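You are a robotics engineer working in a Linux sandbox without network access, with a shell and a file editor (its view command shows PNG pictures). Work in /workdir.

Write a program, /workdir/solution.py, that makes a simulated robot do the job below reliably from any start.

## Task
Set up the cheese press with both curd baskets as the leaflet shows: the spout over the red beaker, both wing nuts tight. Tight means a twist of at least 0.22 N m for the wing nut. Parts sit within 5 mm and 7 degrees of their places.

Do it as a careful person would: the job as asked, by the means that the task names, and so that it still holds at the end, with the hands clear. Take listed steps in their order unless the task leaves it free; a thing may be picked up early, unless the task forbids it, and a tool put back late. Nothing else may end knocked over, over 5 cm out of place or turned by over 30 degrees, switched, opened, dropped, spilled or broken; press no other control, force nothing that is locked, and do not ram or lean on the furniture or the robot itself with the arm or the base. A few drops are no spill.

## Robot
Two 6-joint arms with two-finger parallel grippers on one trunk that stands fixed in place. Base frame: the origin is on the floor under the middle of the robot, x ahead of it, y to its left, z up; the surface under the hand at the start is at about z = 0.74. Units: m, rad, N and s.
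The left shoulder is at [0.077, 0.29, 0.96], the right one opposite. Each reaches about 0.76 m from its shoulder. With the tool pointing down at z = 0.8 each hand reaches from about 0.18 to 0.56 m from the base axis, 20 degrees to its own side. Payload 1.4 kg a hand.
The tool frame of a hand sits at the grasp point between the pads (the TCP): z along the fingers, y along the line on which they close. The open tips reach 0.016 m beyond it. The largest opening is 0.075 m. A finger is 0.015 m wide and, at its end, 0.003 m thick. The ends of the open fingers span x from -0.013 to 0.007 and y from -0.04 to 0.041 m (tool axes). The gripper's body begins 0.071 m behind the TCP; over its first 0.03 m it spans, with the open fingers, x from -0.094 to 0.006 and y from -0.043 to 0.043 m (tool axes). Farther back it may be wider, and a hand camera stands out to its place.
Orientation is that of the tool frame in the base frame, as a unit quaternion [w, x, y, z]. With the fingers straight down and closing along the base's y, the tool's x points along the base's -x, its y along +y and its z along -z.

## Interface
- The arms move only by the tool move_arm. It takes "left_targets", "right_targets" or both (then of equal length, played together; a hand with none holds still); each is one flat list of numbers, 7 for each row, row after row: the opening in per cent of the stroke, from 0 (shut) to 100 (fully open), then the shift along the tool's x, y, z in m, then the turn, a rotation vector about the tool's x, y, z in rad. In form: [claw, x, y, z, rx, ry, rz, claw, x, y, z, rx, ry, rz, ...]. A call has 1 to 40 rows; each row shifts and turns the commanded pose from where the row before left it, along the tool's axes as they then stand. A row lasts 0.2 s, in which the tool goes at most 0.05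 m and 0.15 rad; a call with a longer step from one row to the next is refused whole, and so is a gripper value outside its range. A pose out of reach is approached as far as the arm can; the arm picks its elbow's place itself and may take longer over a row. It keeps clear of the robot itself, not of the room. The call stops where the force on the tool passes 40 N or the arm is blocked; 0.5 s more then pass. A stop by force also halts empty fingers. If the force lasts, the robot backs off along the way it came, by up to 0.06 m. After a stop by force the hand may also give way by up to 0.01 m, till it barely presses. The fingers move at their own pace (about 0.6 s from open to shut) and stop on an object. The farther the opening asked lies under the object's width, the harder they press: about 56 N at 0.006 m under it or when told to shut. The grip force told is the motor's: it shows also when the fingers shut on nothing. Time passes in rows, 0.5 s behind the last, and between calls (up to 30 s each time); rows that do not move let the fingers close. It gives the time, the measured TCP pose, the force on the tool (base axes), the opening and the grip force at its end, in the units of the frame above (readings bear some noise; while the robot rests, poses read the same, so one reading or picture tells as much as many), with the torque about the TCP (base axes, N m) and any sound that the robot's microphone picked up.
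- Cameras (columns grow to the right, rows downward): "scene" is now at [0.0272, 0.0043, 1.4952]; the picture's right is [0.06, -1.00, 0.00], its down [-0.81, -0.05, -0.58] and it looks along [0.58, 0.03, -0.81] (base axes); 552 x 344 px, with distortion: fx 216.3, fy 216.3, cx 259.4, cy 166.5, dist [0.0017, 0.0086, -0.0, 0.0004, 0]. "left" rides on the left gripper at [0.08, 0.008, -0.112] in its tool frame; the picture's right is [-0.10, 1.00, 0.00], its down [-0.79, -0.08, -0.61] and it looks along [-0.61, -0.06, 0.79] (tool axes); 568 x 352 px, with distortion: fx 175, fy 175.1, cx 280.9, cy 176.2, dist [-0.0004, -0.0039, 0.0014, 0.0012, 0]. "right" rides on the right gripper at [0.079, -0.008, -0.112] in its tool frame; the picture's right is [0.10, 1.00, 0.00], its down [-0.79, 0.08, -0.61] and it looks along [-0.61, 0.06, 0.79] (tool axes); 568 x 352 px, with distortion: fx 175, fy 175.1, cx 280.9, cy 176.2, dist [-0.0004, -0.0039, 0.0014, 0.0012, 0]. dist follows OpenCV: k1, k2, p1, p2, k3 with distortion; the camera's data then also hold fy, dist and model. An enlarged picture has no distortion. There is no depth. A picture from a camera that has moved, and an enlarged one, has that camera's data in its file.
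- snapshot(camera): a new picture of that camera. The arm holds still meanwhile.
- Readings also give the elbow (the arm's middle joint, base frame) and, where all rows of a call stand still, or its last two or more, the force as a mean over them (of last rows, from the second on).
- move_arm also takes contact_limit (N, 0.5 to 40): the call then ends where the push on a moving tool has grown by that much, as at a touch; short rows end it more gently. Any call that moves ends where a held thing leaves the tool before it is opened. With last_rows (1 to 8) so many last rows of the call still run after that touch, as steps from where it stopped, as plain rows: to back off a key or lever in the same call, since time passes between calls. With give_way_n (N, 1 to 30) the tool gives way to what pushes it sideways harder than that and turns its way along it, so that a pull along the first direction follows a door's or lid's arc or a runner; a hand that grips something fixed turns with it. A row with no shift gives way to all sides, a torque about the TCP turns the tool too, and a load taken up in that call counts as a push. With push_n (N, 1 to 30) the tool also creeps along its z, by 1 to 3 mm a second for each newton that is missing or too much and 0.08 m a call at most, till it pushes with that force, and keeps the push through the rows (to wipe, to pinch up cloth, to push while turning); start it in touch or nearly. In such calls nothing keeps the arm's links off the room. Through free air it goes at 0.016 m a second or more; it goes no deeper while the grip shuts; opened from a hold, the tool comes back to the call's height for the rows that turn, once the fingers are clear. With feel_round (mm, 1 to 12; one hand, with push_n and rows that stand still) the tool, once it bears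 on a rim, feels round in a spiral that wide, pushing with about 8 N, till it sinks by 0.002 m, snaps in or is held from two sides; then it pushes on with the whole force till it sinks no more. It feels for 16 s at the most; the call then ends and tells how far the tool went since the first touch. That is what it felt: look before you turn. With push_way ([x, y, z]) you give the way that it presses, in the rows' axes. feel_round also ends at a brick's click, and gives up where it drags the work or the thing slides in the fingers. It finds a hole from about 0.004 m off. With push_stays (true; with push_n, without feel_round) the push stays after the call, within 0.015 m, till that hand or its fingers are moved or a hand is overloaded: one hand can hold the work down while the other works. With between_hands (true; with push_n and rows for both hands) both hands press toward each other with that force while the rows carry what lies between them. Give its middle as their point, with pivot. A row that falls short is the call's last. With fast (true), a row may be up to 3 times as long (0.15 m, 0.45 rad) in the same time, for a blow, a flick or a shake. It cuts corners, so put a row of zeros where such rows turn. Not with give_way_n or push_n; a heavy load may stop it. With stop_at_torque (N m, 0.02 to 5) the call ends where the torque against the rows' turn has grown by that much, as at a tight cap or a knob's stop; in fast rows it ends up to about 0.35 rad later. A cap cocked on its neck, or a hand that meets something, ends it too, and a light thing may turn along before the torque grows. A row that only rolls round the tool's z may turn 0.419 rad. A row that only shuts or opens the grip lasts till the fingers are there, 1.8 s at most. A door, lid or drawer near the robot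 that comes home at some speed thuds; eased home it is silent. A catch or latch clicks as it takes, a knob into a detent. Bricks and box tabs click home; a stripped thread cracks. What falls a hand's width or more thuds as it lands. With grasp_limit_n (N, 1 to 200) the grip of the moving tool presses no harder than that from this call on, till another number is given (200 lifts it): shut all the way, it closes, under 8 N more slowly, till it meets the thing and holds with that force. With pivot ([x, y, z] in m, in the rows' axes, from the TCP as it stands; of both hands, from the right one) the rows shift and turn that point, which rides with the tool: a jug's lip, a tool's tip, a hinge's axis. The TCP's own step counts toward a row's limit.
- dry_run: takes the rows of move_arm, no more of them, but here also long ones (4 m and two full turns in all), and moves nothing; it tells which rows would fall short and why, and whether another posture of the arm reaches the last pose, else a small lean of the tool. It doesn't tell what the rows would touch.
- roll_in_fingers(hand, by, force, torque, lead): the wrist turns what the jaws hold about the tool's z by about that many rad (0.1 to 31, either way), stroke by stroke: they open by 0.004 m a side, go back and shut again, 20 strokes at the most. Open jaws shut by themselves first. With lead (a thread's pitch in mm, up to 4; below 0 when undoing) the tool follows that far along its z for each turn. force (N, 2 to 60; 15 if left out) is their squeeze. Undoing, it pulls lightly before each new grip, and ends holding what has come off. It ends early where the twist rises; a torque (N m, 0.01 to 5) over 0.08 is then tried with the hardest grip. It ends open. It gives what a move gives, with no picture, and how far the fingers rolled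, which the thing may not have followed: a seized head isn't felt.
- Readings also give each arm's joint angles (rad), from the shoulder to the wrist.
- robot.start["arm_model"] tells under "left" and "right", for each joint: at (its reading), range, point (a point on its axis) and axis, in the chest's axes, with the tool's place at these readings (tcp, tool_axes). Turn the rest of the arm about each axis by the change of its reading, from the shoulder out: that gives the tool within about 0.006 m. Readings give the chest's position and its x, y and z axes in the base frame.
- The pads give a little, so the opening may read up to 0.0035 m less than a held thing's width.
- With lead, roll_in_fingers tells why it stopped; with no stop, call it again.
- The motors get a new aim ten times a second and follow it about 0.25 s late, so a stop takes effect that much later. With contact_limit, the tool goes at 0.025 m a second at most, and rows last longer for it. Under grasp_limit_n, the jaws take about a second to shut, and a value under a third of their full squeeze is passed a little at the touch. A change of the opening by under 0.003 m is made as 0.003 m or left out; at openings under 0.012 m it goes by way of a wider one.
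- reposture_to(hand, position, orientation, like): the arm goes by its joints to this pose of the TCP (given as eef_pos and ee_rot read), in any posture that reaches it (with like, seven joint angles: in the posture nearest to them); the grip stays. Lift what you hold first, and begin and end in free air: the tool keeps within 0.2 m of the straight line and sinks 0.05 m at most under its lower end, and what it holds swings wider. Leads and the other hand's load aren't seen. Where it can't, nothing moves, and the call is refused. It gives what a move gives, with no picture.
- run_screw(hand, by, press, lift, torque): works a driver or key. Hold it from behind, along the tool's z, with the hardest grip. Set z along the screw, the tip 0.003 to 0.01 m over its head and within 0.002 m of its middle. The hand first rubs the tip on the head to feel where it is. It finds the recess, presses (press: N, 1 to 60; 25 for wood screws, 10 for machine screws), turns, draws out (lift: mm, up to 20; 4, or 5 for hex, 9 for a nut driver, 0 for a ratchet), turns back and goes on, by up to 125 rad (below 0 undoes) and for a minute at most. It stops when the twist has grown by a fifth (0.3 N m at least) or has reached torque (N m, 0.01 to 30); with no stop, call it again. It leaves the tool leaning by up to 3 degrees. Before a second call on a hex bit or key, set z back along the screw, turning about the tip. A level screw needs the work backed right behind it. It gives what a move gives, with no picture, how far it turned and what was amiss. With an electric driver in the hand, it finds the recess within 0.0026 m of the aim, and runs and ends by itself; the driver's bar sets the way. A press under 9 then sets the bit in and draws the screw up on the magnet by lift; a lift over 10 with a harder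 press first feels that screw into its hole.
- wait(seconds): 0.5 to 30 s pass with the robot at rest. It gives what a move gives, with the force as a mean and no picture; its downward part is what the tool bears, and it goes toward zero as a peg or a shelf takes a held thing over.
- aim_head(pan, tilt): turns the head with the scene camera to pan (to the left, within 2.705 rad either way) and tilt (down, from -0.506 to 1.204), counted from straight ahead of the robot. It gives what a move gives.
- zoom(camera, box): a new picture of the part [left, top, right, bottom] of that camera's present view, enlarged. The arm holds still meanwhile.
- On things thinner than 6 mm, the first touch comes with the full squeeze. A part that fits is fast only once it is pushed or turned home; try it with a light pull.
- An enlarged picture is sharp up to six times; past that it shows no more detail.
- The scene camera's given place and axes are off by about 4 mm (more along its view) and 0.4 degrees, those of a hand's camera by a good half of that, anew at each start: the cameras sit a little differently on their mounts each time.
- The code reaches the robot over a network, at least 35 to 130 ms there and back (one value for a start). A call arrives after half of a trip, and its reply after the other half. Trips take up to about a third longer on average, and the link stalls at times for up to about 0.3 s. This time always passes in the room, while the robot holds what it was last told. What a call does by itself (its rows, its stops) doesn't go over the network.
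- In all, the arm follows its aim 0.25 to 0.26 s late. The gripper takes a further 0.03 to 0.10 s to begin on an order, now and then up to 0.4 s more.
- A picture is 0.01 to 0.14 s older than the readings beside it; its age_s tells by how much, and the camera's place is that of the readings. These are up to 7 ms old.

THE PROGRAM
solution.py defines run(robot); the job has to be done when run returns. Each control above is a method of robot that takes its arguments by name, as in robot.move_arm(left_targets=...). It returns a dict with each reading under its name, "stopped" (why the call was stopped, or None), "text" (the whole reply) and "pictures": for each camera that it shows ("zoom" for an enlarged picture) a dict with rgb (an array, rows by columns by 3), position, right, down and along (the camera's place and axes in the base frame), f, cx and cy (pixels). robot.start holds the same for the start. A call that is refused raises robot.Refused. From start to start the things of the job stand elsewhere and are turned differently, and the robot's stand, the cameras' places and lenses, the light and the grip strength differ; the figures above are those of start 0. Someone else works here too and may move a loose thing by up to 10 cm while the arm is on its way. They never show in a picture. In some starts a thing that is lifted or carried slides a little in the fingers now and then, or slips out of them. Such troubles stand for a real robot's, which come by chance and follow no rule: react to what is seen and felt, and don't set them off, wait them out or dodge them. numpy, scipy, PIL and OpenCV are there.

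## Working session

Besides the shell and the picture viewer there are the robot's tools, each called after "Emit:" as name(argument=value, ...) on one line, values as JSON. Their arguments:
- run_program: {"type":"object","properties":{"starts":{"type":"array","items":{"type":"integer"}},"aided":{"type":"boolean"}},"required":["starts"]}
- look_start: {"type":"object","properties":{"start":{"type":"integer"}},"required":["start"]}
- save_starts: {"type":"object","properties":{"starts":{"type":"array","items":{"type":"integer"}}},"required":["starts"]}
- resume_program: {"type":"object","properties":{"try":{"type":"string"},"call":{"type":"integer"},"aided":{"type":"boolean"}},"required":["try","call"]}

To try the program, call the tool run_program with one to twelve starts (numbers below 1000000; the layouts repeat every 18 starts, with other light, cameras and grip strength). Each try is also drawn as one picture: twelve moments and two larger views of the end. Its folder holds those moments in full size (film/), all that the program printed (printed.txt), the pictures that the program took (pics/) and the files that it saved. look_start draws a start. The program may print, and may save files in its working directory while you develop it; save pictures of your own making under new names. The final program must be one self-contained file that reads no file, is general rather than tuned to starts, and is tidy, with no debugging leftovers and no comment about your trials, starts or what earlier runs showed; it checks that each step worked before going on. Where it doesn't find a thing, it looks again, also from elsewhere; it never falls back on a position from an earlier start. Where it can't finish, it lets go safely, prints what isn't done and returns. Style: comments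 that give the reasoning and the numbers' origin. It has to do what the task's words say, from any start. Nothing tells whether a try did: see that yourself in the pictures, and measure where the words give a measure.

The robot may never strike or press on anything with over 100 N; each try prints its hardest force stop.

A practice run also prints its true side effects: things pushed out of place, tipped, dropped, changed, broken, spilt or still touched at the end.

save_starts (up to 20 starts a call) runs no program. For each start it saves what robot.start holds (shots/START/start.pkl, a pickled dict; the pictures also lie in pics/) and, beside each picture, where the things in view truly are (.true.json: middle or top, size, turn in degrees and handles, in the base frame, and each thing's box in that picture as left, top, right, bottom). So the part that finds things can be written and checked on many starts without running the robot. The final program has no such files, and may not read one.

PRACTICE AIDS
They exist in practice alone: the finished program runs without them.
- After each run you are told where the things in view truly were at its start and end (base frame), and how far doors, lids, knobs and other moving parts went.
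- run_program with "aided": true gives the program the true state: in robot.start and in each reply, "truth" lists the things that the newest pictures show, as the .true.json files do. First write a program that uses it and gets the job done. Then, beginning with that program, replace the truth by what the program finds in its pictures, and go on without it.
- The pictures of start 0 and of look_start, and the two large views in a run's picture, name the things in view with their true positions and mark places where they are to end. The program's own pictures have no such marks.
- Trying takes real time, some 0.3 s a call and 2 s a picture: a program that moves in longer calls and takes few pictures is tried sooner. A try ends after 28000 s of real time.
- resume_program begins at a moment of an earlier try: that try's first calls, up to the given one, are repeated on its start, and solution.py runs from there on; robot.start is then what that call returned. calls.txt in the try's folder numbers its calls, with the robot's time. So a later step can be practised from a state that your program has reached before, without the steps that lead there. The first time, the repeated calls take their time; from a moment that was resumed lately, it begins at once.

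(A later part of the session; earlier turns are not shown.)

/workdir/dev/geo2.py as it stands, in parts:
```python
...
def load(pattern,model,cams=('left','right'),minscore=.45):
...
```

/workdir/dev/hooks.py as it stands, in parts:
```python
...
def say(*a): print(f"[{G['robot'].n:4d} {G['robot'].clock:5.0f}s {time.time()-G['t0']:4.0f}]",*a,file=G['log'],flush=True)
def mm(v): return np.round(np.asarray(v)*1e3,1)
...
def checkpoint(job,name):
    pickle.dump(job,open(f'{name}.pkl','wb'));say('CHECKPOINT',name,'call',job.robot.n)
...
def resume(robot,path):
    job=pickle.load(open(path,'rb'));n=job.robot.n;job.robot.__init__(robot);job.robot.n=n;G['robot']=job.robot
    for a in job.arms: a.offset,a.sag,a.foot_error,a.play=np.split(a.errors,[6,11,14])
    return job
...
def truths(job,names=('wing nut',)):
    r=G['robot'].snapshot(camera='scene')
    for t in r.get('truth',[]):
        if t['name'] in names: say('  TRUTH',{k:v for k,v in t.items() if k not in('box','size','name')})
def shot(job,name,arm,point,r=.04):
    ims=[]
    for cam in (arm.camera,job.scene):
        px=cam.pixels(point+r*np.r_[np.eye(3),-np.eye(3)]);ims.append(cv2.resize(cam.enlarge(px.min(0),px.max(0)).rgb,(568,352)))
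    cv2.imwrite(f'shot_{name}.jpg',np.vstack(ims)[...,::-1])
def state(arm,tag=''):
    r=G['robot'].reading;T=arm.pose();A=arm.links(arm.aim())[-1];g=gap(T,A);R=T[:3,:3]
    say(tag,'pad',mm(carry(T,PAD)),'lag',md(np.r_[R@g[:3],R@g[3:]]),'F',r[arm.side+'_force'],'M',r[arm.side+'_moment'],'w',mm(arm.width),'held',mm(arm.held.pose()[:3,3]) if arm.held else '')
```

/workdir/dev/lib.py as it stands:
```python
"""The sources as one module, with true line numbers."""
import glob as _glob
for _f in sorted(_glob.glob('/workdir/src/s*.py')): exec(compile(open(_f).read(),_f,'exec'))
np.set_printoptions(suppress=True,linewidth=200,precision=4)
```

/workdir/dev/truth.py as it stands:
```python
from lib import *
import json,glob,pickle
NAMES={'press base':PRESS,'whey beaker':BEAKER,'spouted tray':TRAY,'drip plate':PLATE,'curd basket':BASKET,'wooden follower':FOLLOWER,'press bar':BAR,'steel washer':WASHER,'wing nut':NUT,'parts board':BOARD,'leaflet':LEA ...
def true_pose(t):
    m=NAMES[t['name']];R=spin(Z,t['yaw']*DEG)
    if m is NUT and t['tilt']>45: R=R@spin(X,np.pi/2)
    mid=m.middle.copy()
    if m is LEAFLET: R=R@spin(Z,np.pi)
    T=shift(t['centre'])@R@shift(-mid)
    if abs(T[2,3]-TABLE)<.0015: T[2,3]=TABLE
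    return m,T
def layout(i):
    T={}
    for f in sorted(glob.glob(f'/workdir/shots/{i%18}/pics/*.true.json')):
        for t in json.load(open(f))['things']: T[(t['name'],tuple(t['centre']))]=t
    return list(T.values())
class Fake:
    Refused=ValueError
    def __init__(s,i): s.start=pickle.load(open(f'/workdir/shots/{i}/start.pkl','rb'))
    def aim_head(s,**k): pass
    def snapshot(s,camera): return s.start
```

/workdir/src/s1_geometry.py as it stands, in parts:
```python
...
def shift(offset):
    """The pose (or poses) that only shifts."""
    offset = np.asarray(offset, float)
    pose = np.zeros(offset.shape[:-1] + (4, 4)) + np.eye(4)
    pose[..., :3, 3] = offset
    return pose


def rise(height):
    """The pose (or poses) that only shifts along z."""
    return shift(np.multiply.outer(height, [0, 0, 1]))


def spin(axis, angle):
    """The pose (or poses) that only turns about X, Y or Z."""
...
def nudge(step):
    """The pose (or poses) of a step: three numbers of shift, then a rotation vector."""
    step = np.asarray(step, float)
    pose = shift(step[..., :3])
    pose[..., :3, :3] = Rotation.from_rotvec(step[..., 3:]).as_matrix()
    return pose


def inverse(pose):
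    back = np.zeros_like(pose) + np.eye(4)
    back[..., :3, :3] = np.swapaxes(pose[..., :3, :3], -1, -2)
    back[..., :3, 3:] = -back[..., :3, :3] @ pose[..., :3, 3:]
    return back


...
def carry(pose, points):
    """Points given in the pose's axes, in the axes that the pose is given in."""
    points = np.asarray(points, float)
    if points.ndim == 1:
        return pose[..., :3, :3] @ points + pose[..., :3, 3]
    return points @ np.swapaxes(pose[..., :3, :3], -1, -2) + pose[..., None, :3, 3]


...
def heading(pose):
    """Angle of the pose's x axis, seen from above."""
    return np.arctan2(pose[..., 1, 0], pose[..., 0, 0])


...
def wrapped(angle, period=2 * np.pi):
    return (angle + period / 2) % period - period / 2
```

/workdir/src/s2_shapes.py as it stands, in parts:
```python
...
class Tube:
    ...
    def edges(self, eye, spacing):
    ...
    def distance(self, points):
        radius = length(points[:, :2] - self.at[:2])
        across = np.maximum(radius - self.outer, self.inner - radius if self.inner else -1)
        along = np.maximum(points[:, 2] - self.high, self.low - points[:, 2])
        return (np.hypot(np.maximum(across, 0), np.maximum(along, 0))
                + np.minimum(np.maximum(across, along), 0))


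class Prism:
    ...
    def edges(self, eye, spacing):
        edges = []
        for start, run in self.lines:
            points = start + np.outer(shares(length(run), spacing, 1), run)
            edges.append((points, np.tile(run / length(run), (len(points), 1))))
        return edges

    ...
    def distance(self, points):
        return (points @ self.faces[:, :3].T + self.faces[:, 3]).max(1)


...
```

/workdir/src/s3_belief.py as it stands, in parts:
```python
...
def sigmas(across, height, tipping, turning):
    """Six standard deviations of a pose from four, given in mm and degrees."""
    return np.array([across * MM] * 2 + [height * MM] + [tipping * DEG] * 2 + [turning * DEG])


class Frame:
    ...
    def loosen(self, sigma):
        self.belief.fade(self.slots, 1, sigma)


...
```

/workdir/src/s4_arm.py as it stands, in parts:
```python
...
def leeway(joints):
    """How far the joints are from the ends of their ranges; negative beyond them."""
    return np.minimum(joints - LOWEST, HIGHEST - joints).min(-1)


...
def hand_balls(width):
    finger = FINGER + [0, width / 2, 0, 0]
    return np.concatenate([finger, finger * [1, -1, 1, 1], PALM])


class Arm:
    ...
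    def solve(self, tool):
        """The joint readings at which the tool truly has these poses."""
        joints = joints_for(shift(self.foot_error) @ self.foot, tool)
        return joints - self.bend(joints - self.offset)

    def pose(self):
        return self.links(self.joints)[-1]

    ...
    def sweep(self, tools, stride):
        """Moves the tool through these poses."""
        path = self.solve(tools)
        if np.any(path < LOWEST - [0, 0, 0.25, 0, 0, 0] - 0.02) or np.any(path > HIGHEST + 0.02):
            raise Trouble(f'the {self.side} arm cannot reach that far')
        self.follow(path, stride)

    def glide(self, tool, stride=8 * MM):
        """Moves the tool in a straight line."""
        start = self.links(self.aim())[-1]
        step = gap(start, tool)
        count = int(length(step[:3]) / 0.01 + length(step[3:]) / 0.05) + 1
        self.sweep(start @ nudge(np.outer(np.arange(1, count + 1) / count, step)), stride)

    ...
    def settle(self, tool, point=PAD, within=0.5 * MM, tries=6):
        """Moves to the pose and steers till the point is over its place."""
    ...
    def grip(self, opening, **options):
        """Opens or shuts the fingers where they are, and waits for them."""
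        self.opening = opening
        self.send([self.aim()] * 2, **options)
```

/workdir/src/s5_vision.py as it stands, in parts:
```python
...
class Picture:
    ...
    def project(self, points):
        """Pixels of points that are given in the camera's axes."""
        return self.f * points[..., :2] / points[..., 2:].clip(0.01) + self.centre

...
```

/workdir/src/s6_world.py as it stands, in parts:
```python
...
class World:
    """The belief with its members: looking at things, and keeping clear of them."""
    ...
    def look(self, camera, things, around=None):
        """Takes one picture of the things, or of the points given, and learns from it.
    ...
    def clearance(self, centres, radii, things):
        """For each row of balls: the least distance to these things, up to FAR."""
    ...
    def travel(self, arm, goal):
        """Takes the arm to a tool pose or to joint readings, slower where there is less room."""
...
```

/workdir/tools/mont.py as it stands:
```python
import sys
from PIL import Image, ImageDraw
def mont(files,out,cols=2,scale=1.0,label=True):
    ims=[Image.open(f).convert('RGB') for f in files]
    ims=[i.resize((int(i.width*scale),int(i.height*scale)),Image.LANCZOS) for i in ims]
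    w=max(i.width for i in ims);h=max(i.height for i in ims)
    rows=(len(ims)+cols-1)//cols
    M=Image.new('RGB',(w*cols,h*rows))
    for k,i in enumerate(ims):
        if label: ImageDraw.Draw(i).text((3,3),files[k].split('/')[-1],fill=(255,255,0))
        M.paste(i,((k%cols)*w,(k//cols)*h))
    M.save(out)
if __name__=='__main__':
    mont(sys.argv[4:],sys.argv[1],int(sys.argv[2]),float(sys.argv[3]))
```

```bash
cd /workdir; R=runs/018_start1; grep -v steer $R/log.txt | cut -c19-220; rm -f view/*; python3 tools/mont.py view/a1.png 3 1 $R/shot_*.jpg
```

```text
 travel right to [0.376 0.019 1.   ] q [ 0.81  0.3  -0.1  -0.81 -0.05  0.01]
 settle right miss [ 0.1 -0.6  1.7] 0.27
 lower right above -0.3 miss [ 0.8 -0.4  0.3] F [0.7, 1.2, 1.3]
 -0.00025769923329344024
 0 r 15.2 z 11.8 behind 3.0 lag 1.2 F [2.3, 2.3, -1.2] M [0.05, -0.05, -0.07]
 1 r 14.9 z 13.3 behind 30.0 lag 8.1 F [3.7, 1.4, 1.2] M [-0.02, 0.09, 0.1]
 2 r 13.7 z 13.6 behind 58.0 lag 14.5 F [3.6, 0.1, 1.3] M [0.09, -0.03, 0.03]
 [([0.451, 0.06, 0.851], -175.0, 0), ([0.365, 0.028, 0.964], -119.0, 0)]
 CHECKPOINT circled call 521
 grip right 58.0 -> 58.1 0.0N
   TRUTH {'centre': [0.492, -0.257, 0.748], 'yaw': -90.0, 'tilt': 90, 'foot_top_z': [0.74, 0.757]}
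   TRUTH {'centre': [0.365, 0.028, 0.964], 'yaw': -119.0, 'tilt': 0, 'foot_top_z': [0.952, 0.975]}
 CHECKPOINT up call 527
```

```bash
cd /workdir; cat > solution.py <<'E'
import sys;sys.path.insert(0,'/workdir/dev')
from hooks import *
def run(robot):
    job=resume(robot,'/workdir/runs/018_start1/up.pkl');P=job.press
    th=max(job.all(NUT),key=lambda t:t.pose()[2,3]);arm=job.arms[1]
    th.loosen(sigmas(.3,.3,.3,10));job.look(arm.camera,[th,P])
    lean=30*DEG
    def tool(h,up=0):
        c=carry(P.pose(),[.088,0,0]);c[2]=th.pose()[2,3]+up
        return shift(c)@spin(Z,h)@shift([-.003,0,.003])@spin(Y,-lean)@DOWN@shift(-TIP_CORNERS[0])
    H=np.arange(180,-180,-5)*DEG;T=np.array([tool(h) for h in H]);ok=leeway(arm.solve(T))>.05
    H=H[ok];say(np.degrees(H[[0,-1]]));first=True;total=0
    for k in range(22):
        psi=heading(th.pose());cands=[h for h in H if abs(wrapped(psi-h,np.pi/2))<5.1*DEG];h=cands[0]
        if first: job.travel(arm,tool(h,.03));arm.glide(tool(h));first=False
        else: arm.sweep(np.array([tool(x) for x in np.linspace(at,h,20)[1:]]),12*MM)
        arm.settle(tool(h),within=1*MM);th.loosen(sigmas(.1,.3,.1,5));job.look(arm.camera,[th,P]);say('psi',np.degrees([psi,heading(th.pose())]).round(),'z',mm(th.local[2,3]))
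        arm.grip(0,grasp_limit_n=40)
        if k in(0,1): shot(job,str(k),arm,th.pose()[:3,3])
        out=[];at=h
        while at>H[-1]+.01:
            nxt=max(H[-1],at-15*DEG);arm.sweep(np.array([tool(x) for x in np.linspace(at,nxt,3)[1:]]),12*MM);at=nxt
            r=job.robot.reading;Mz=r['right_moment'][2];out.append(f"{Mz:.2f}/{np.degrees(wrapped(heading(arm.pose()@spin(Z,np.pi/2))-heading(tool(at)@spin(Z,np.pi/2)))):.1f}")
            if Mz>.45: break
        say(' '.join(out),r['right_force']);total+=h-at
        th.local=th.local@spin(Z,at-h)
        if Mz>.45: state(arm);checkpoint(job,'tight');break
        arm.grip(.058)
        t=job.robot.snapshot(camera='scene')['truth'];say('total',round(np.degrees(total)),[(x['centre'],x['yaw']) for x in t if x['name']=='press bar' or x['name']=='wing nut' and x['centre'][2]>.9])
    arm.glide(arm.pose());arm.grip(.058);arm.glide(rise(.03)@arm.pose());shot(job,'2',arm,th.pose()[:3,3]);truths(job);checkpoint(job,'up')
E
```

```text
(no output)
```

Emit:
resume_program(try="018_start1", call=527, aided=true)

```text
start 1: the program ran to its end; ended at 923 s after 295 calls; force stops 0; side effects: none; picture: runs/019_start1/film.png
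truly, at the start (base frame, m): press base middle [0.451, 0.06, 0.851], turned -175.0 degrees; whey beaker middle [0.286, 0.012, 0.756], turned -163.0 degrees; spouted tray middle [0.298, -0.145, 0.749], turned -156.0 degrees; drip plate middle [0.519, -0.15, 0.752], turned -104.0 degrees; curd basket middle [0.287, 0.241, 0.766], turned 110.0 degrees; wooden follower middle [0.28, 0.418, 0.756], turned -92.0 degrees; curd basket middle [0.487, 0.249, 0.766], turned 9.0 degrees; wooden follower middle [0.559, 0.427, 0.756], turned -32.0 degrees; press bar middle [0.548, -0.377, 0.749], turned -176.0 degrees; steel washer middle [0.36, -0.291, 0.757], turned -93.0 degrees; steel washer middle [0.407, -0.293, 0.757], turned -93.0 degrees; wing nut middle [0.492, -0.257, 0.748], turned -90.0 degrees; wing nut middle [0.312, -0.288, 0.759], turned -93.0 degrees; parts board middle [0.335, -0.289, 0.748], turned -93.0 degrees
truly, at the end (base frame, m): press base middle [0.45, 0.059, 0.851], turned -175.0 degrees; whey beaker middle [0.446, 0.118, 0.779], turned 35.0 degrees; spouted tray middle [0.451, 0.045, 0.807], turned -175.0 degrees; drip plate middle [0.454, 0.036, 0.867], turned -128.0 degrees; curd basket middle [0.452, 0.034, 0.828], turned -120.0 degrees; curd basket middle [0.453, 0.034, 0.892], turned -11.0 degrees; wooden follower middle [0.452, 0.034, 0.91], turned -86.0 degrees; press bar middle [0.453, 0.035, 0.935], turned -175.0 degrees; steel washer middle [0.36, -0.291, 0.757], turned -93.0 degrees; steel washer middle [0.365, 0.027, 0.944], turned -111.0 degrees; wing nut middle [0.492, -0.257, 0.748], turned -90.0 degrees; wing nut middle [0.365, 0.028, 0.957], turned 57.0 degrees; parts board middle [0.335, -0.289, 0.748], turned -93.0 degrees
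```

```bash
cd /workdir; R=runs/019_start1; grep -v -E "steer|settle|  fit|58.0 ->" $R/log.txt | cut -c19-200; rm -f view/*; python3 tools/mont.py view/a1.png 3 1 $R/shot_*.jpg
```

```text
 [125. -30.]
 travel right to [0.36  0.022 1.002] q [ 0.81  0.35 -0.21 -0.65  0.1   0.29]
 psi [-119. -119.] z 211.4
 grip right 0.0 -> 15.8 34.7N
 0.09/1.0 0.08/0.9 0.14/0.8 0.13/0.9 0.10/0.9 0.09/0.7 0.15/0.3 [-4.2, -8.4, -3.5]
 total 95 [([0.454, 0.036, 0.935], -175.0), ([0.365, 0.028, 0.963], 146.0)]
 psi [146. 145.] z 211.2
 grip right 0.0 -> 43.1 35.0N
 0.06/1.0 0.14/0.9 0.12/1.0 0.08/1.3 0.07/1.0 0.11/0.7 [-5.9, -12.0, -6.1]
 total 185 [([0.453, 0.036, 0.935], -175.0), ([0.365, 0.028, 0.963], 56.0)]
 psi [55. 56.] z 210.9
 grip right 0.0 -> 15.8 34.9N
 0.14/0.6 0.09/0.8 0.13/1.1 0.12/0.7 0.08/0.8 0.10/0.9 [-5.1, -9.1, -5.4]
 total 275 [([0.453, 0.036, 0.935], -175.0), ([0.365, 0.028, 0.963], -34.0)]
 psi [-34. -35.] z 210.6
 grip right 0.0 -> 42.9 34.6N
 0.13/1.0 0.21/1.1 0.08/1.0 0.17/1.4 0.13/0.9 0.09/1.3 [-1.3, -2.5, 0.1]
 total 365 [([0.453, 0.036, 0.935], -175.0), ([0.365, 0.028, 0.962], -123.0)]
 psi [-125. -123.] z 210.3
 grip right 0.0 -> 15.8 34.4N
 0.15/0.7 0.18/0.6 0.13/0.9 0.08/0.9 0.07/0.7 0.10/0.7 [-6.4, -10.8, -5.3]
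 total 455 [([0.453, 0.036, 0.935], -175.0), ([0.365, 0.028, 0.962], 147.0)]
 psi [147. 147.] z 210.1
 grip right 0.0 -> 42.9 35.1N
 0.16/1.0 0.14/1.1 0.14/1.2 0.10/1.0 0.09/1.4 0.13/1.2 [4.3, 5.5, 0.8]
 total 545 [([0.453, 0.036, 0.935], -175.0), ([0.365, 0.028, 0.962], 58.0)]
 psi [57. 57.] z 209.8
 grip right 0.0 -> 15.8 34.2N
 0.19/0.8 0.14/0.7 0.13/0.9 0.14/0.6 0.11/0.7 0.06/0.9 [-2.3, -4.8, -2.6]
 total 635 [([0.453, 0.036, 0.935], -175.0), ([0.365, 0.028, 0.961], -32.0)]
 psi [-33. -32.] z 209.5
 grip right 0.0 -> 43.1 36.3N
 0.10/1.0 0.11/1.1 0.16/0.9 0.07/0.8 0.17/1.3 0.11/1.1 [1.8, 4.1, 1.7]
 total 725 [([0.453, 0.036, 0.935], -175.0), ([0.365, 0.028, 0.961], -122.0)]
 psi [-122. -122.] z 209.2
 grip right 0.0 -> 15.8 33.9N
 0.11/0.9 0.16/1.0 0.11/0.5 0.12/0.6 0.01/0.5 0.09/0.3 [4.8, 4.5, 0.9]
 total 815 [([0.453, 0.036, 0.935], -175.0), ([0.365, 0.028, 0.961], 148.0)]
 psi [148. 147.] z 208.8
 grip right 0.0 -> 43.1 34.9N
 0.12/1.2 0.12/0.9 0.06/0.7 0.14/1.0 0.13/1.0 0.10/0.5 [-5.8, -12.0, -2.1]
 total 905 [([0.453, 0.036, 0.935], -175.0), ([0.365, 0.028, 0.96], 59.0)]
 psi [57. 59.] z 208.5
 grip right 0.0 -> 15.8 34.3N
 0.13/0.6 0.10/0.9 0.07/0.9 0.16/0.6 0.04/1.0 0.11/0.7 [1.9, 1.6, -0.2]
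 total 995 [([0.453, 0.036, 0.935], -175.0), ([0.365, 0.028, 0.96], -30.0)]
 psi [-31. -31.] z 208.2
 grip right 0.0 -> 43.1 35.8N
 0.12/0.8 0.13/1.0 0.09/0.8 0.08/1.3 0.05/1.0 0.06/1.0 [-0.9, -4.1, -2.5]
 total 1085 [([0.453, 0.036, 0.935], -175.0), ([0.365, 0.028, 0.96], -119.0)]
 psi [-121. -119.] z 207.9
 grip right 0.0 -> 15.8 34.1N
 0.11/0.7 0.11/0.7 0.17/0.6 0.17/0.9 0.11/0.8 0.11/0.7 [-4.8, -7.9, -5.2]
 total 1175 [([0.453, 0.036, 0.935], -175.0), ([0.365, 0.028, 0.96], 153.0)]
 psi [151. 153.] z 207.7
 grip right 0.0 -> 43.1 36.6N
 0.08/0.7 0.09/1.0 0.15/0.8 0.09/0.7 0.12/0.6 0.10/0.6 0.07/0.7 [-1.7, -6.2, -4.5]
 total 1270 [([0.453, 0.036, 0.935], -175.0), ([0.365, 0.028, 0.959], 58.0)]
 psi [58. 59.] z 207.2
 grip right 0.0 -> 15.8 35.6N
 0.09/0.9 0.09/0.8 0.08/1.0 0.11/1.0 0.13/0.6 0.05/0.6 [-1.6, -5.1, -0.2]
 total 1360 [([0.453, 0.036, 0.935], -175.0), ([0.365, 0.028, 0.959], -31.0)]
 psi [-31. -31.] z 206.9
 grip right 0.0 -> 42.9 38.2N
 0.11/0.9 0.11/0.8 0.08/0.7 0.06/0.9 0.12/1.1 0.10/0.6 [-0.4, -3.0, -1.2]
 total 1450 [([0.453, 0.036, 0.935], -175.0), ([0.365, 0.028, 0.959], -121.0)]
 psi [-121. -120.] z 206.6
 grip right 0.0 -> 15.8 34.2N
 0.08/0.7 0.18/0.9 0.10/0.8 0.20/0.6 0.14/0.7 0.08/0.5 [-1.8, -4.1, -2.6]
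 total 1540 [([0.453, 0.036, 0.935], -175.0), ([0.365, 0.028, 0.958], 150.0)]
 psi [150. 150.] z 206.3
 grip right 0.0 -> 42.9 35.2N
 0.07/1.0 0.11/1.0 0.17/1.0 0.13/1.3 0.17/1.2 0.10/0.9 0.09/1.1 [-2.1, -6.0, -1.6]
 total 1635 [([0.453, 0.036, 0.935], -175.0), ([0.365, 0.028, 0.958], 56.0)]
 psi [55. 56.] z 206.0
 grip right 0.0 -> 15.8 35.0N
 0.10/0.9 0.14/0.7 0.14/0.9 0.12/0.3 0.14/0.5 0.09/0.3 [-4.5, -10.5, -2.3]
 total 1725 [([0.453, 0.036, 0.935], -175.0), ([0.365, 0.028, 0.958], -35.0)]
 psi [-34. -35.] z 205.7
 grip right 0.0 -> 42.9 34.3N
 0.14/0.4 0.13/0.8 0.16/0.7 0.15/0.5 0.05/0.6 0.09/0.5 [-2.8, -9.4, -3.8]
 total 1815 [([0.453, 0.036, 0.935], -175.0), ([0.365, 0.028, 0.957], -124.0)]
 psi [-125. -124.] z 205.3
 grip right 0.0 -> 15.8 34.3N
 0.12/0.6 0.13/0.8 0.02/0.7 0.11/0.3 0.16/0.7 0.08/0.6 [0.2, -1.2, -0.2]
 total 1905 [([0.453, 0.036, 0.935], -175.0), ([0.365, 0.028, 0.957], 145.0)]
 psi [146. 144.] z 205.1
 grip right 0.0 -> 42.9 34.7N
 0.08/1.0 0.10/0.8 0.14/1.1 0.04/1.2 0.11/0.8 0.07/1.1 [-1.8, -4.3, -1.5]
 total 1995 [([0.453, 0.035, 0.935], -175.0), ([0.365, 0.028, 0.957], 57.0)]
   TRUTH {'centre': [0.492, -0.257, 0.748], 'yaw': -90.0, 'tilt': 90, 'foot_top_z': [0.74, 0.757]}
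   TRUTH {'centre': [0.365, 0.028, 0.957], 'yaw': 57.0, 'tilt': 0, 'foot_top_z': [0.945, 0.968]}
 CHECKPOINT up call 822
```

View /workdir/view/a1.png

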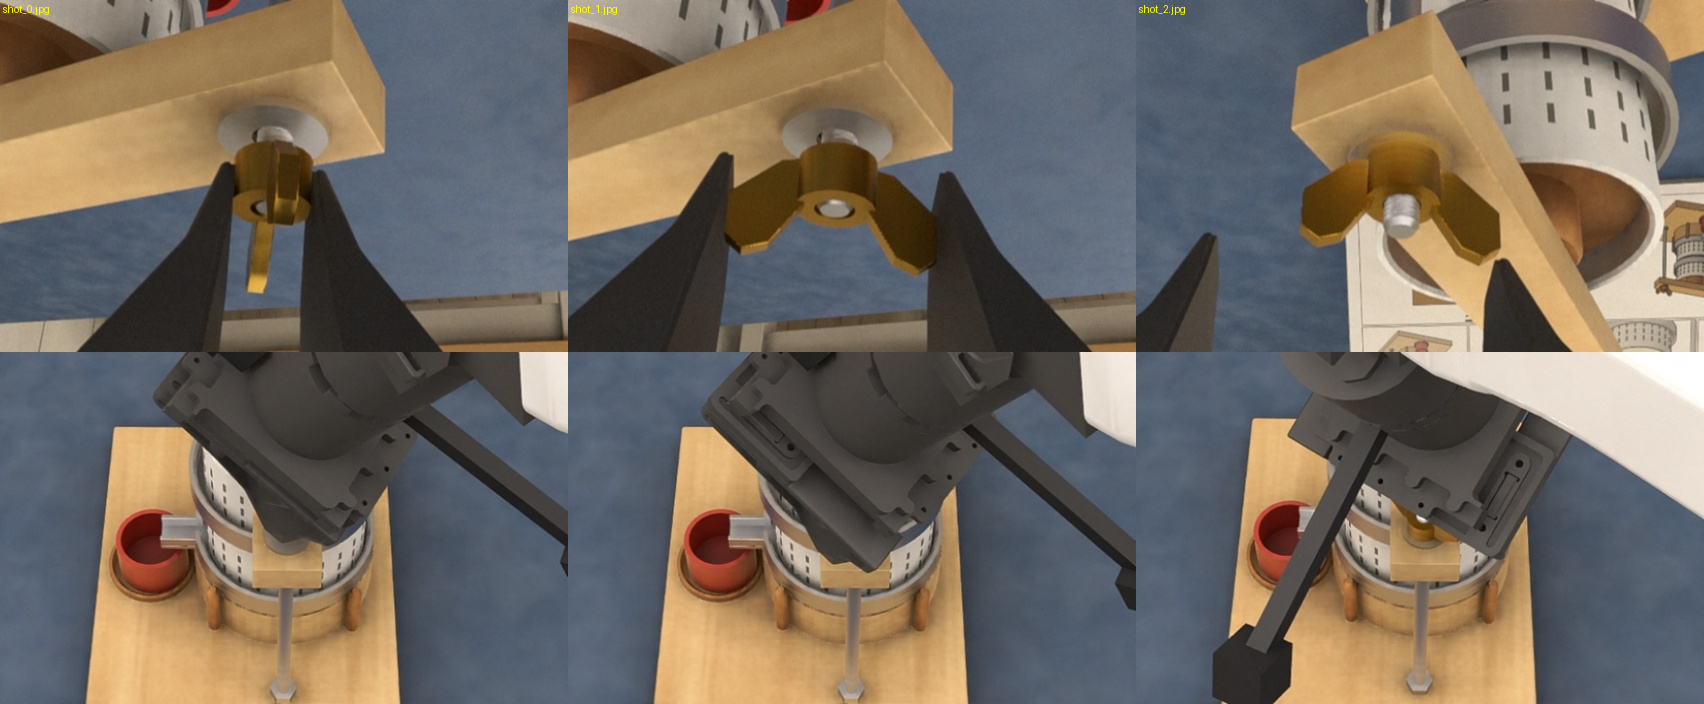

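```bash
cd /workdir/dev
cat > t7.py <<'E'
from geo2 import *
R='/workdir/runs/017_start1/fits/*.pkl /workdir/runs/019_start1/fits/00*.pkl /workdir/runs/016_start1/fits/0[789]*.pkl'
L=lambda m,**k:load(R,m,**k)
def raw2(model,eye):
    e=[x for s in model.shapes for x in s.edges(eye,1.0137*MM)]
    return np.concatenate([x[0] for x in e]),np.concatenate([x[1] for x in e]),np.repeat(np.arange(len(e)),[len(x[0]) for x in e])
import geo2;geo2.raw=raw2
V=L('wing nut');print(len(V))
ims=[]
for v in V[:3]+V[5:8]:
    c=v['pic'].project(carry(v['pose'],NUT.middle)).astype(int);im=np.pad(v['pic'].rgb,((140,140),(140,140),(0,0)))[c[1]+40:c[1]+240,c[0]:c[0]+280]
    ims.append(cv2.resize((255*(im/255.)**.7).astype(np.uint8),None,fx=2,fy=2,interpolation=cv2.INTER_CUBIC))
cv2.imwrite('/workdir/view/g2.png',np.vstack([np.hstack(ims[:3]),np.hstack(ims[3:])])[...,::-1])
E
python3 t7.py
```

```text
15
```

View /workdir/view/g2.png

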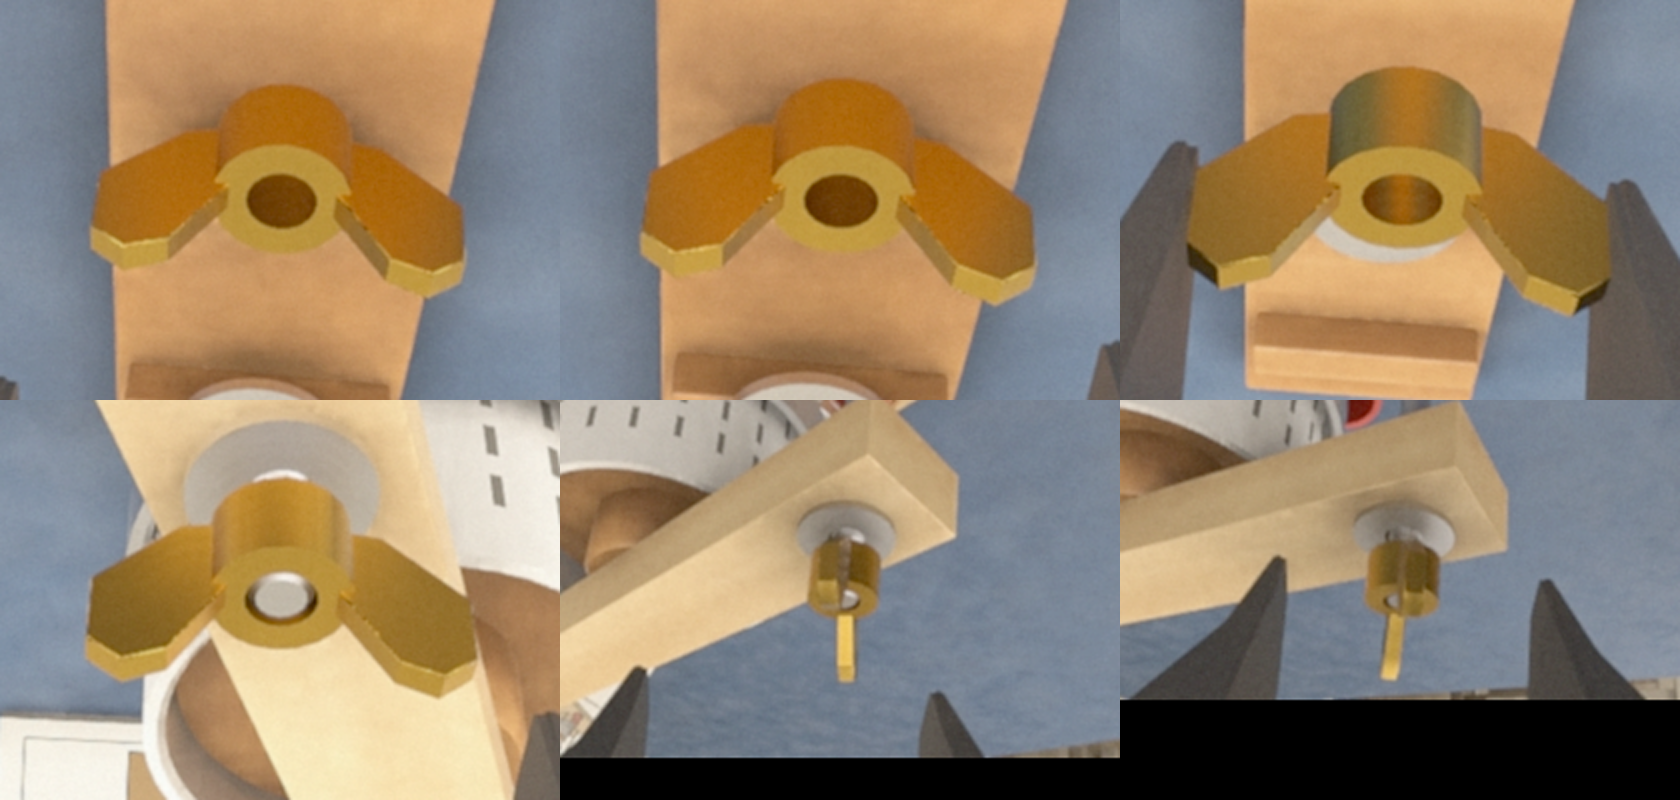

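```bash
cd /workdir; cat > src/s7_grasps.py <<'E'
# ---------------------------------------------------------------------------- grasps
# A tool that points straight down reaches only 0.37 m at the rods' height, so every pinch comes
# in many leans about its closing line, which stays level.

LEANS = np.arange(-30, 61, 10) * DEG
HOVER = 0.04    # the hand comes and goes by this much straight up


class Pinch:
    """A family of grasps on one kind of part, as tool poses in the part's axes.

    tools has one row for each turn that leaves the part looking the same, so a part taken by
    one entry of a column may be set down by any other.  widths (mm) bound the opening that
    tells of a good hold.  A scraping pinch first sets the fingertips on the table.
    """

    def __init__(self, model, tools, symmetry, widths, opening, force=200, burden=0, scrapes=False):
        self.widths, self.opening = np.multiply(widths, MM), opening * MM
        self.force, self.burden, self.scrapes = force, burden, scrapes
        self.round = symmetry > 2
        balls = hand_balls(self.opening)
        tools = tools.reshape(-1, 4, 4)
        free = [(model.distance(carry(tool, balls[:, :3])) - balls[:, 3]).min() > 1 * MM
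                for tool in tools]
        self.tools = spin(Z, np.arange(symmetry) * 2 * np.pi / symmetry)[:, None] @ tools[free]


def pinches_at(places, floor, headings=(0,)):
    """Tool poses over the places (mm), with the fingers' lowest corner at the floor's height."""
    leaning = spin(Y, -LEANS) @ DOWN @ shift(-PAD)
    leaning = rise(floor * MM - carry(leaning, TIP_CORNERS)[..., 2].min(1)) @ leaning
    places = shift([(x * MM, y * MM, 0) for x, y in places])
    return places[:, None, None] @ spin(Z, np.multiply(headings, DEG))[:, None] @ leaning


def rim_pinch(model, radius, floor, symmetry=36, **options):
    tools = pinches_at([(0, radius)], floor, (0, 180))
    if symmetry == 1:
        tools = spin(Z, np.arange(0, 360, 10) * DEG)[:, None, None, None] @ tools
    return Pinch(model, tools, symmetry, (0.3, 8), 18, **options)


def all_round(height, line, slants=(0,)):
    """Tool poses all round a closing line at this height (mm) on the nut's axis.

    The pinch lies near the fingers' leading corner, so that they stay off the table.
    """
    return (rise(height * MM) @ line @ spin(Y, np.arange(0, 360, 10) * DEG)[:, None]
            @ spin(Z, np.multiply(slants, DEG)) @ shift([-3 * MM, 0, -12 * MM]))


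ACROSS_WINGS, ALONG_THREAD = spin(Z, np.pi / 2), spin(X, np.array([[[90]], [[-90]]]) * DEG)
PINCHES = {
    BEAKER: [Pinch(BEAKER, pinches_at([(0, 0)], 16), 36, (39, 47), 60, force=15),
             rim_pinch(BEAKER, 21, 22, force=15, burden=0.5)],
    TRAY: [rim_pinch(TRAY, 53.7, 7, symmetry=1)],
    PLATE: [rim_pinch(PLATE, 53.7, 14)],
    BASKET: [rim_pinch(BASKET, 46, 36)],
    FOLLOWER: [Pinch(FOLLOWER, pinches_at([(0, 0)], 15), 36, (37, 46), 58)],
    BAR: [Pinch(BAR, pinches_at([(x, 0) for x in (-15, 0, 15)], 4), 2, (30, 37), 52),
          Pinch(BAR, pinches_at([(x, 0) for x in (-40, 40)], 4), 2, (30, 37), 52, burden=0.5)],
    WASHER: [Pinch(WASHER, pinches_at([(0, 0)], -4), 36, (18, 26), 36, force=25),
             Pinch(WASHER, pinches_at([(0, 0)], 1.5), 36, (18, 26), 36, force=25, burden=3,
                   scrapes=True)],
    NUT: [Pinch(NUT, all_round(15.5, ACROSS_WINGS), 2, (38, 47), 58, force=35),
          Pinch(NUT, all_round(10, ALONG_THREAD), 2, (8, 24), 42, force=35, burden=1)]}


def hand_room(world, arm, joints, opening, ignore):
    """The hand's clearance from all but one thing; negative where it would touch the table."""
    centres, radii = arm.balls(joints, opening)
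    # The fingertips are placed to a millimetre; parts farther from them need more room.
    radii = radii + np.r_[(0.016 - hand_balls(0)[:, 2]) / 20, [0.01] * 10].clip(0, 0.01)
    room = np.full(len(joints), -1.0)
    above = (centres[..., 2] - radii).min(1) > TABLE
    room[above] = world.clearance(centres[above], radii,
                                  [thing for thing in world.things if thing is not ignore])
    return room


def hand_costs(world, arm, tools, opening, ignore, hover):
    """How awkward each tool pose is, from reach, room and lean; infinite where it will not do."""
    shape, tools = tools.shape[:-2], tools.reshape(-1, 4, 4)
    costs = np.full(len(tools), np.inf)
    joints = arm.solve(np.stack([tools, rise(hover) @ tools]))
    slack = leeway(joints).min(0)
    fit = np.flatnonzero(slack > 0.04)
    room = np.minimum(*(hand_room(world, arm, level[fit], opening, ignore) for level in joints))
    lean = np.arccos(-tools[fit, 2, 2].clip(-1, 1))
    costs[fit] = np.where(room > 1 * MM, 0.06 / slack[fit] + 3 * MM / room.clip(1 * MM)
                          + lean ** 2 + (tools[fit, 2, 0] > 0.1) * 0.3, np.inf)
    return costs.reshape(shape)


class Station:
    """A pose of a part, with the best grasp of each column there, for both arms.

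    The part may arrive tipped about the closing line by any of the tips.
    """

    def __init__(self, world, thing, pose, hover=HOVER, tips=(0,)):
        self.pose, self.costs, self.tools = pose, {}, {}
        tips = np.multiply(tips, DEG)[:, None, None]
        for pinch in PINCHES[thing.model]:
            tools = (nudge(tips[..., None] * pinch.tools[..., :3, 1] @ np.eye(3, 6, 3))
                     @ pinch.tools)
            for arm in world.arms:
                costs = hand_costs(world, arm, pose @ tools, pinch.opening, thing, hover)
                costs = (costs + 10 * tips ** 2 + pinch.burden / 2).reshape(-1, costs.shape[-1])
                best = costs.argmin(0), np.arange(costs.shape[1])
                self.costs[arm, pinch] = costs[best]
                self.tools[arm, pinch] = tools.reshape(*costs.shape, 4, 4)[best]


class Carry:
    """The cheapest way to take a part from one station to another in one grasp."""

    def __init__(self, start, end):
        totals = {key: start.costs[key] + end.costs[key] for key in start.costs}
        key = self.arm, self.pinch = min(totals, key=lambda key: totals[key].min())
        column = totals[key].argmin()
        self.cost, self.tool = totals[key][column], start.tools[key][column]
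        self.turn = end.tools[key][column] @ inverse(self.tool)     # with which the part arrives


HAND_OVER = 4   # the cost of one more grasp, on the scale of hand_costs


def next_station(start, end, spots):
    """The next station on the cheapest way from start to end, by way of any of the spots."""
    stations = [start, *spots, end]
    costs = np.array([np.concatenate(list(station.costs.values())) for station in stations])
    legs = np.array([(row + costs).min(1) for row in costs]) + HAND_OVER
    total, before = dijkstra(legs, indices=len(stations) - 1, return_predecessors=True)
    return stations[before[0]] if np.isfinite(total[0]) else None
E
cat > dev/plan_test.py <<'E'
from truth import *
import time,sys
SEATS=[(BEAKER,(0,RING_Y,22),3),(TRAY,(0,0,58),7),(BASKET,(0,0,62),14),(FOLLOWER,(0,0,90),24),(PLATE,(0,0,115),7),(BASKET,(0,0,126),14),(FOLLOWER,(0,0,154),24),(BAR,(0,0,186),37),(WASHER,(88,0,213),10),(WASHER,(-88,0,213),10),(NUT,(88,0,212),11),(NUT,(-88,0,212),11)]
def strokes(w,th,p):
    out=[]
    for arm in w.arms:
        best=(0,0)
        for lean in range(10,81,5):
            H=np.arange(-180,180,5)*DEG
            T=shift(p)@spin(Z,H)@shift([-.003,0,.003])@spin(Y,-lean*DEG)@DOWN@shift(-TIP_CORNERS[0])
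            q=arm.solve(T);ok=leeway(q)>.03;ok[ok]=hand_room(w,arm,q[ok],.056,th)>2*MM
            run=max(map(len,''.join('#' if x else ' ' for x in ok).split() or ['']))
            if run>best[0]: best=(run,lean)
        out.append(f'{(best[0]-1)*5}@{best[1]}')
    return '/'.join(out)
for i in range(18):
    t0=time.time();w=World(Fake(i))
    for t in layout(i): w.add(*true_pose(t),sigmas(1,1,1,1))
    press=[t for t in w.things if t.model is PRESS][0];done=[];out=[]
    for m,p,entry in SEATS:
        goal=press.pose()@shift(np.array(p)*MM);best=None
        for th in [t for t in w.things if t.model is m and t not in done]:
            a=Station(w,th,th.pose())
            b=Station(w,th,goal,(entry+18)*MM,(0,-10,10,-20,20) if m is WASHER else (0,)) if m is not NUT else None
            if m is NUT: b=min([Station(w,th,goal@spin(Z,y*DEG),(entry+18)*MM) for y in range(0,180,15)],key=lambda b:Carry(a,b).cost)
            c=Carry(a,b)
            if best is None or c.cost<best[0].cost: best=(c,th,a,b)
        c,th,a,b=best;can=lambda s:''.join(sorted({k[0].side[0] for k in s.costs if np.isfinite(s.costs[k].min())}))
        if c.cost>3 or m in(WASHER,NUT): out.append(f"{m.name[:3]}:"+(f"{c.arm.side[0]}{PINCHES[m].index(c.pinch)} {c.cost:.1f} {np.degrees(np.arcsin(-(b.pose@c.turn@c.tool)[2,0])):.0f}" if c.cost<1e9 else f"[{can(a)}>{can(b)}]"))
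        th.local=goal if m is not WASHER else goal@rise(-.009);done.append(th)
    print(i,' '.join(out),'|',[strokes(w,th,th.pose()[:3,3]-[0,0,.005]) for th in done[-2:]],'%.0fs'%(time.time()-t0))
E
cd dev; python3 plan_test.py
```

```text
Traceback (most recent call last):
  File "/workdir/dev/plan_test.py", line 23, in <module>
    a=Station(w,th,th.pose())
  File "/workdir/src/s7_grasps.py", line 105, in __init__
    tools = (nudge(tips[..., None] * pinch.tools[..., :3, 1] @ np.eye(3, 6, 3))
             ~~~~~^^^^^^^^^^^^^^^^^^^^^^^^^^^^^^^^^^^^^^^^^^^^^^^^^^^^^^^^^^^^^
  File "/workdir/src/s1_geometry.py", line 31, in nudge
    pose[..., :3, :3] = Rotation.from_rotvec(step[..., 3:]).as_matrix()
                        ~~~~~~~~~~~~~~~~~~~~^^^^^^^^^^^^^^^
  File "scipy/spatial/transform/_rotation.pyx", line 1280, in scipy.spatial.transform._rotation.Rotation.from_rotvec
ValueError: Expected `rot_vec` to have shape (3,) or (N, 3), got (1, 36, 10, 3)
```

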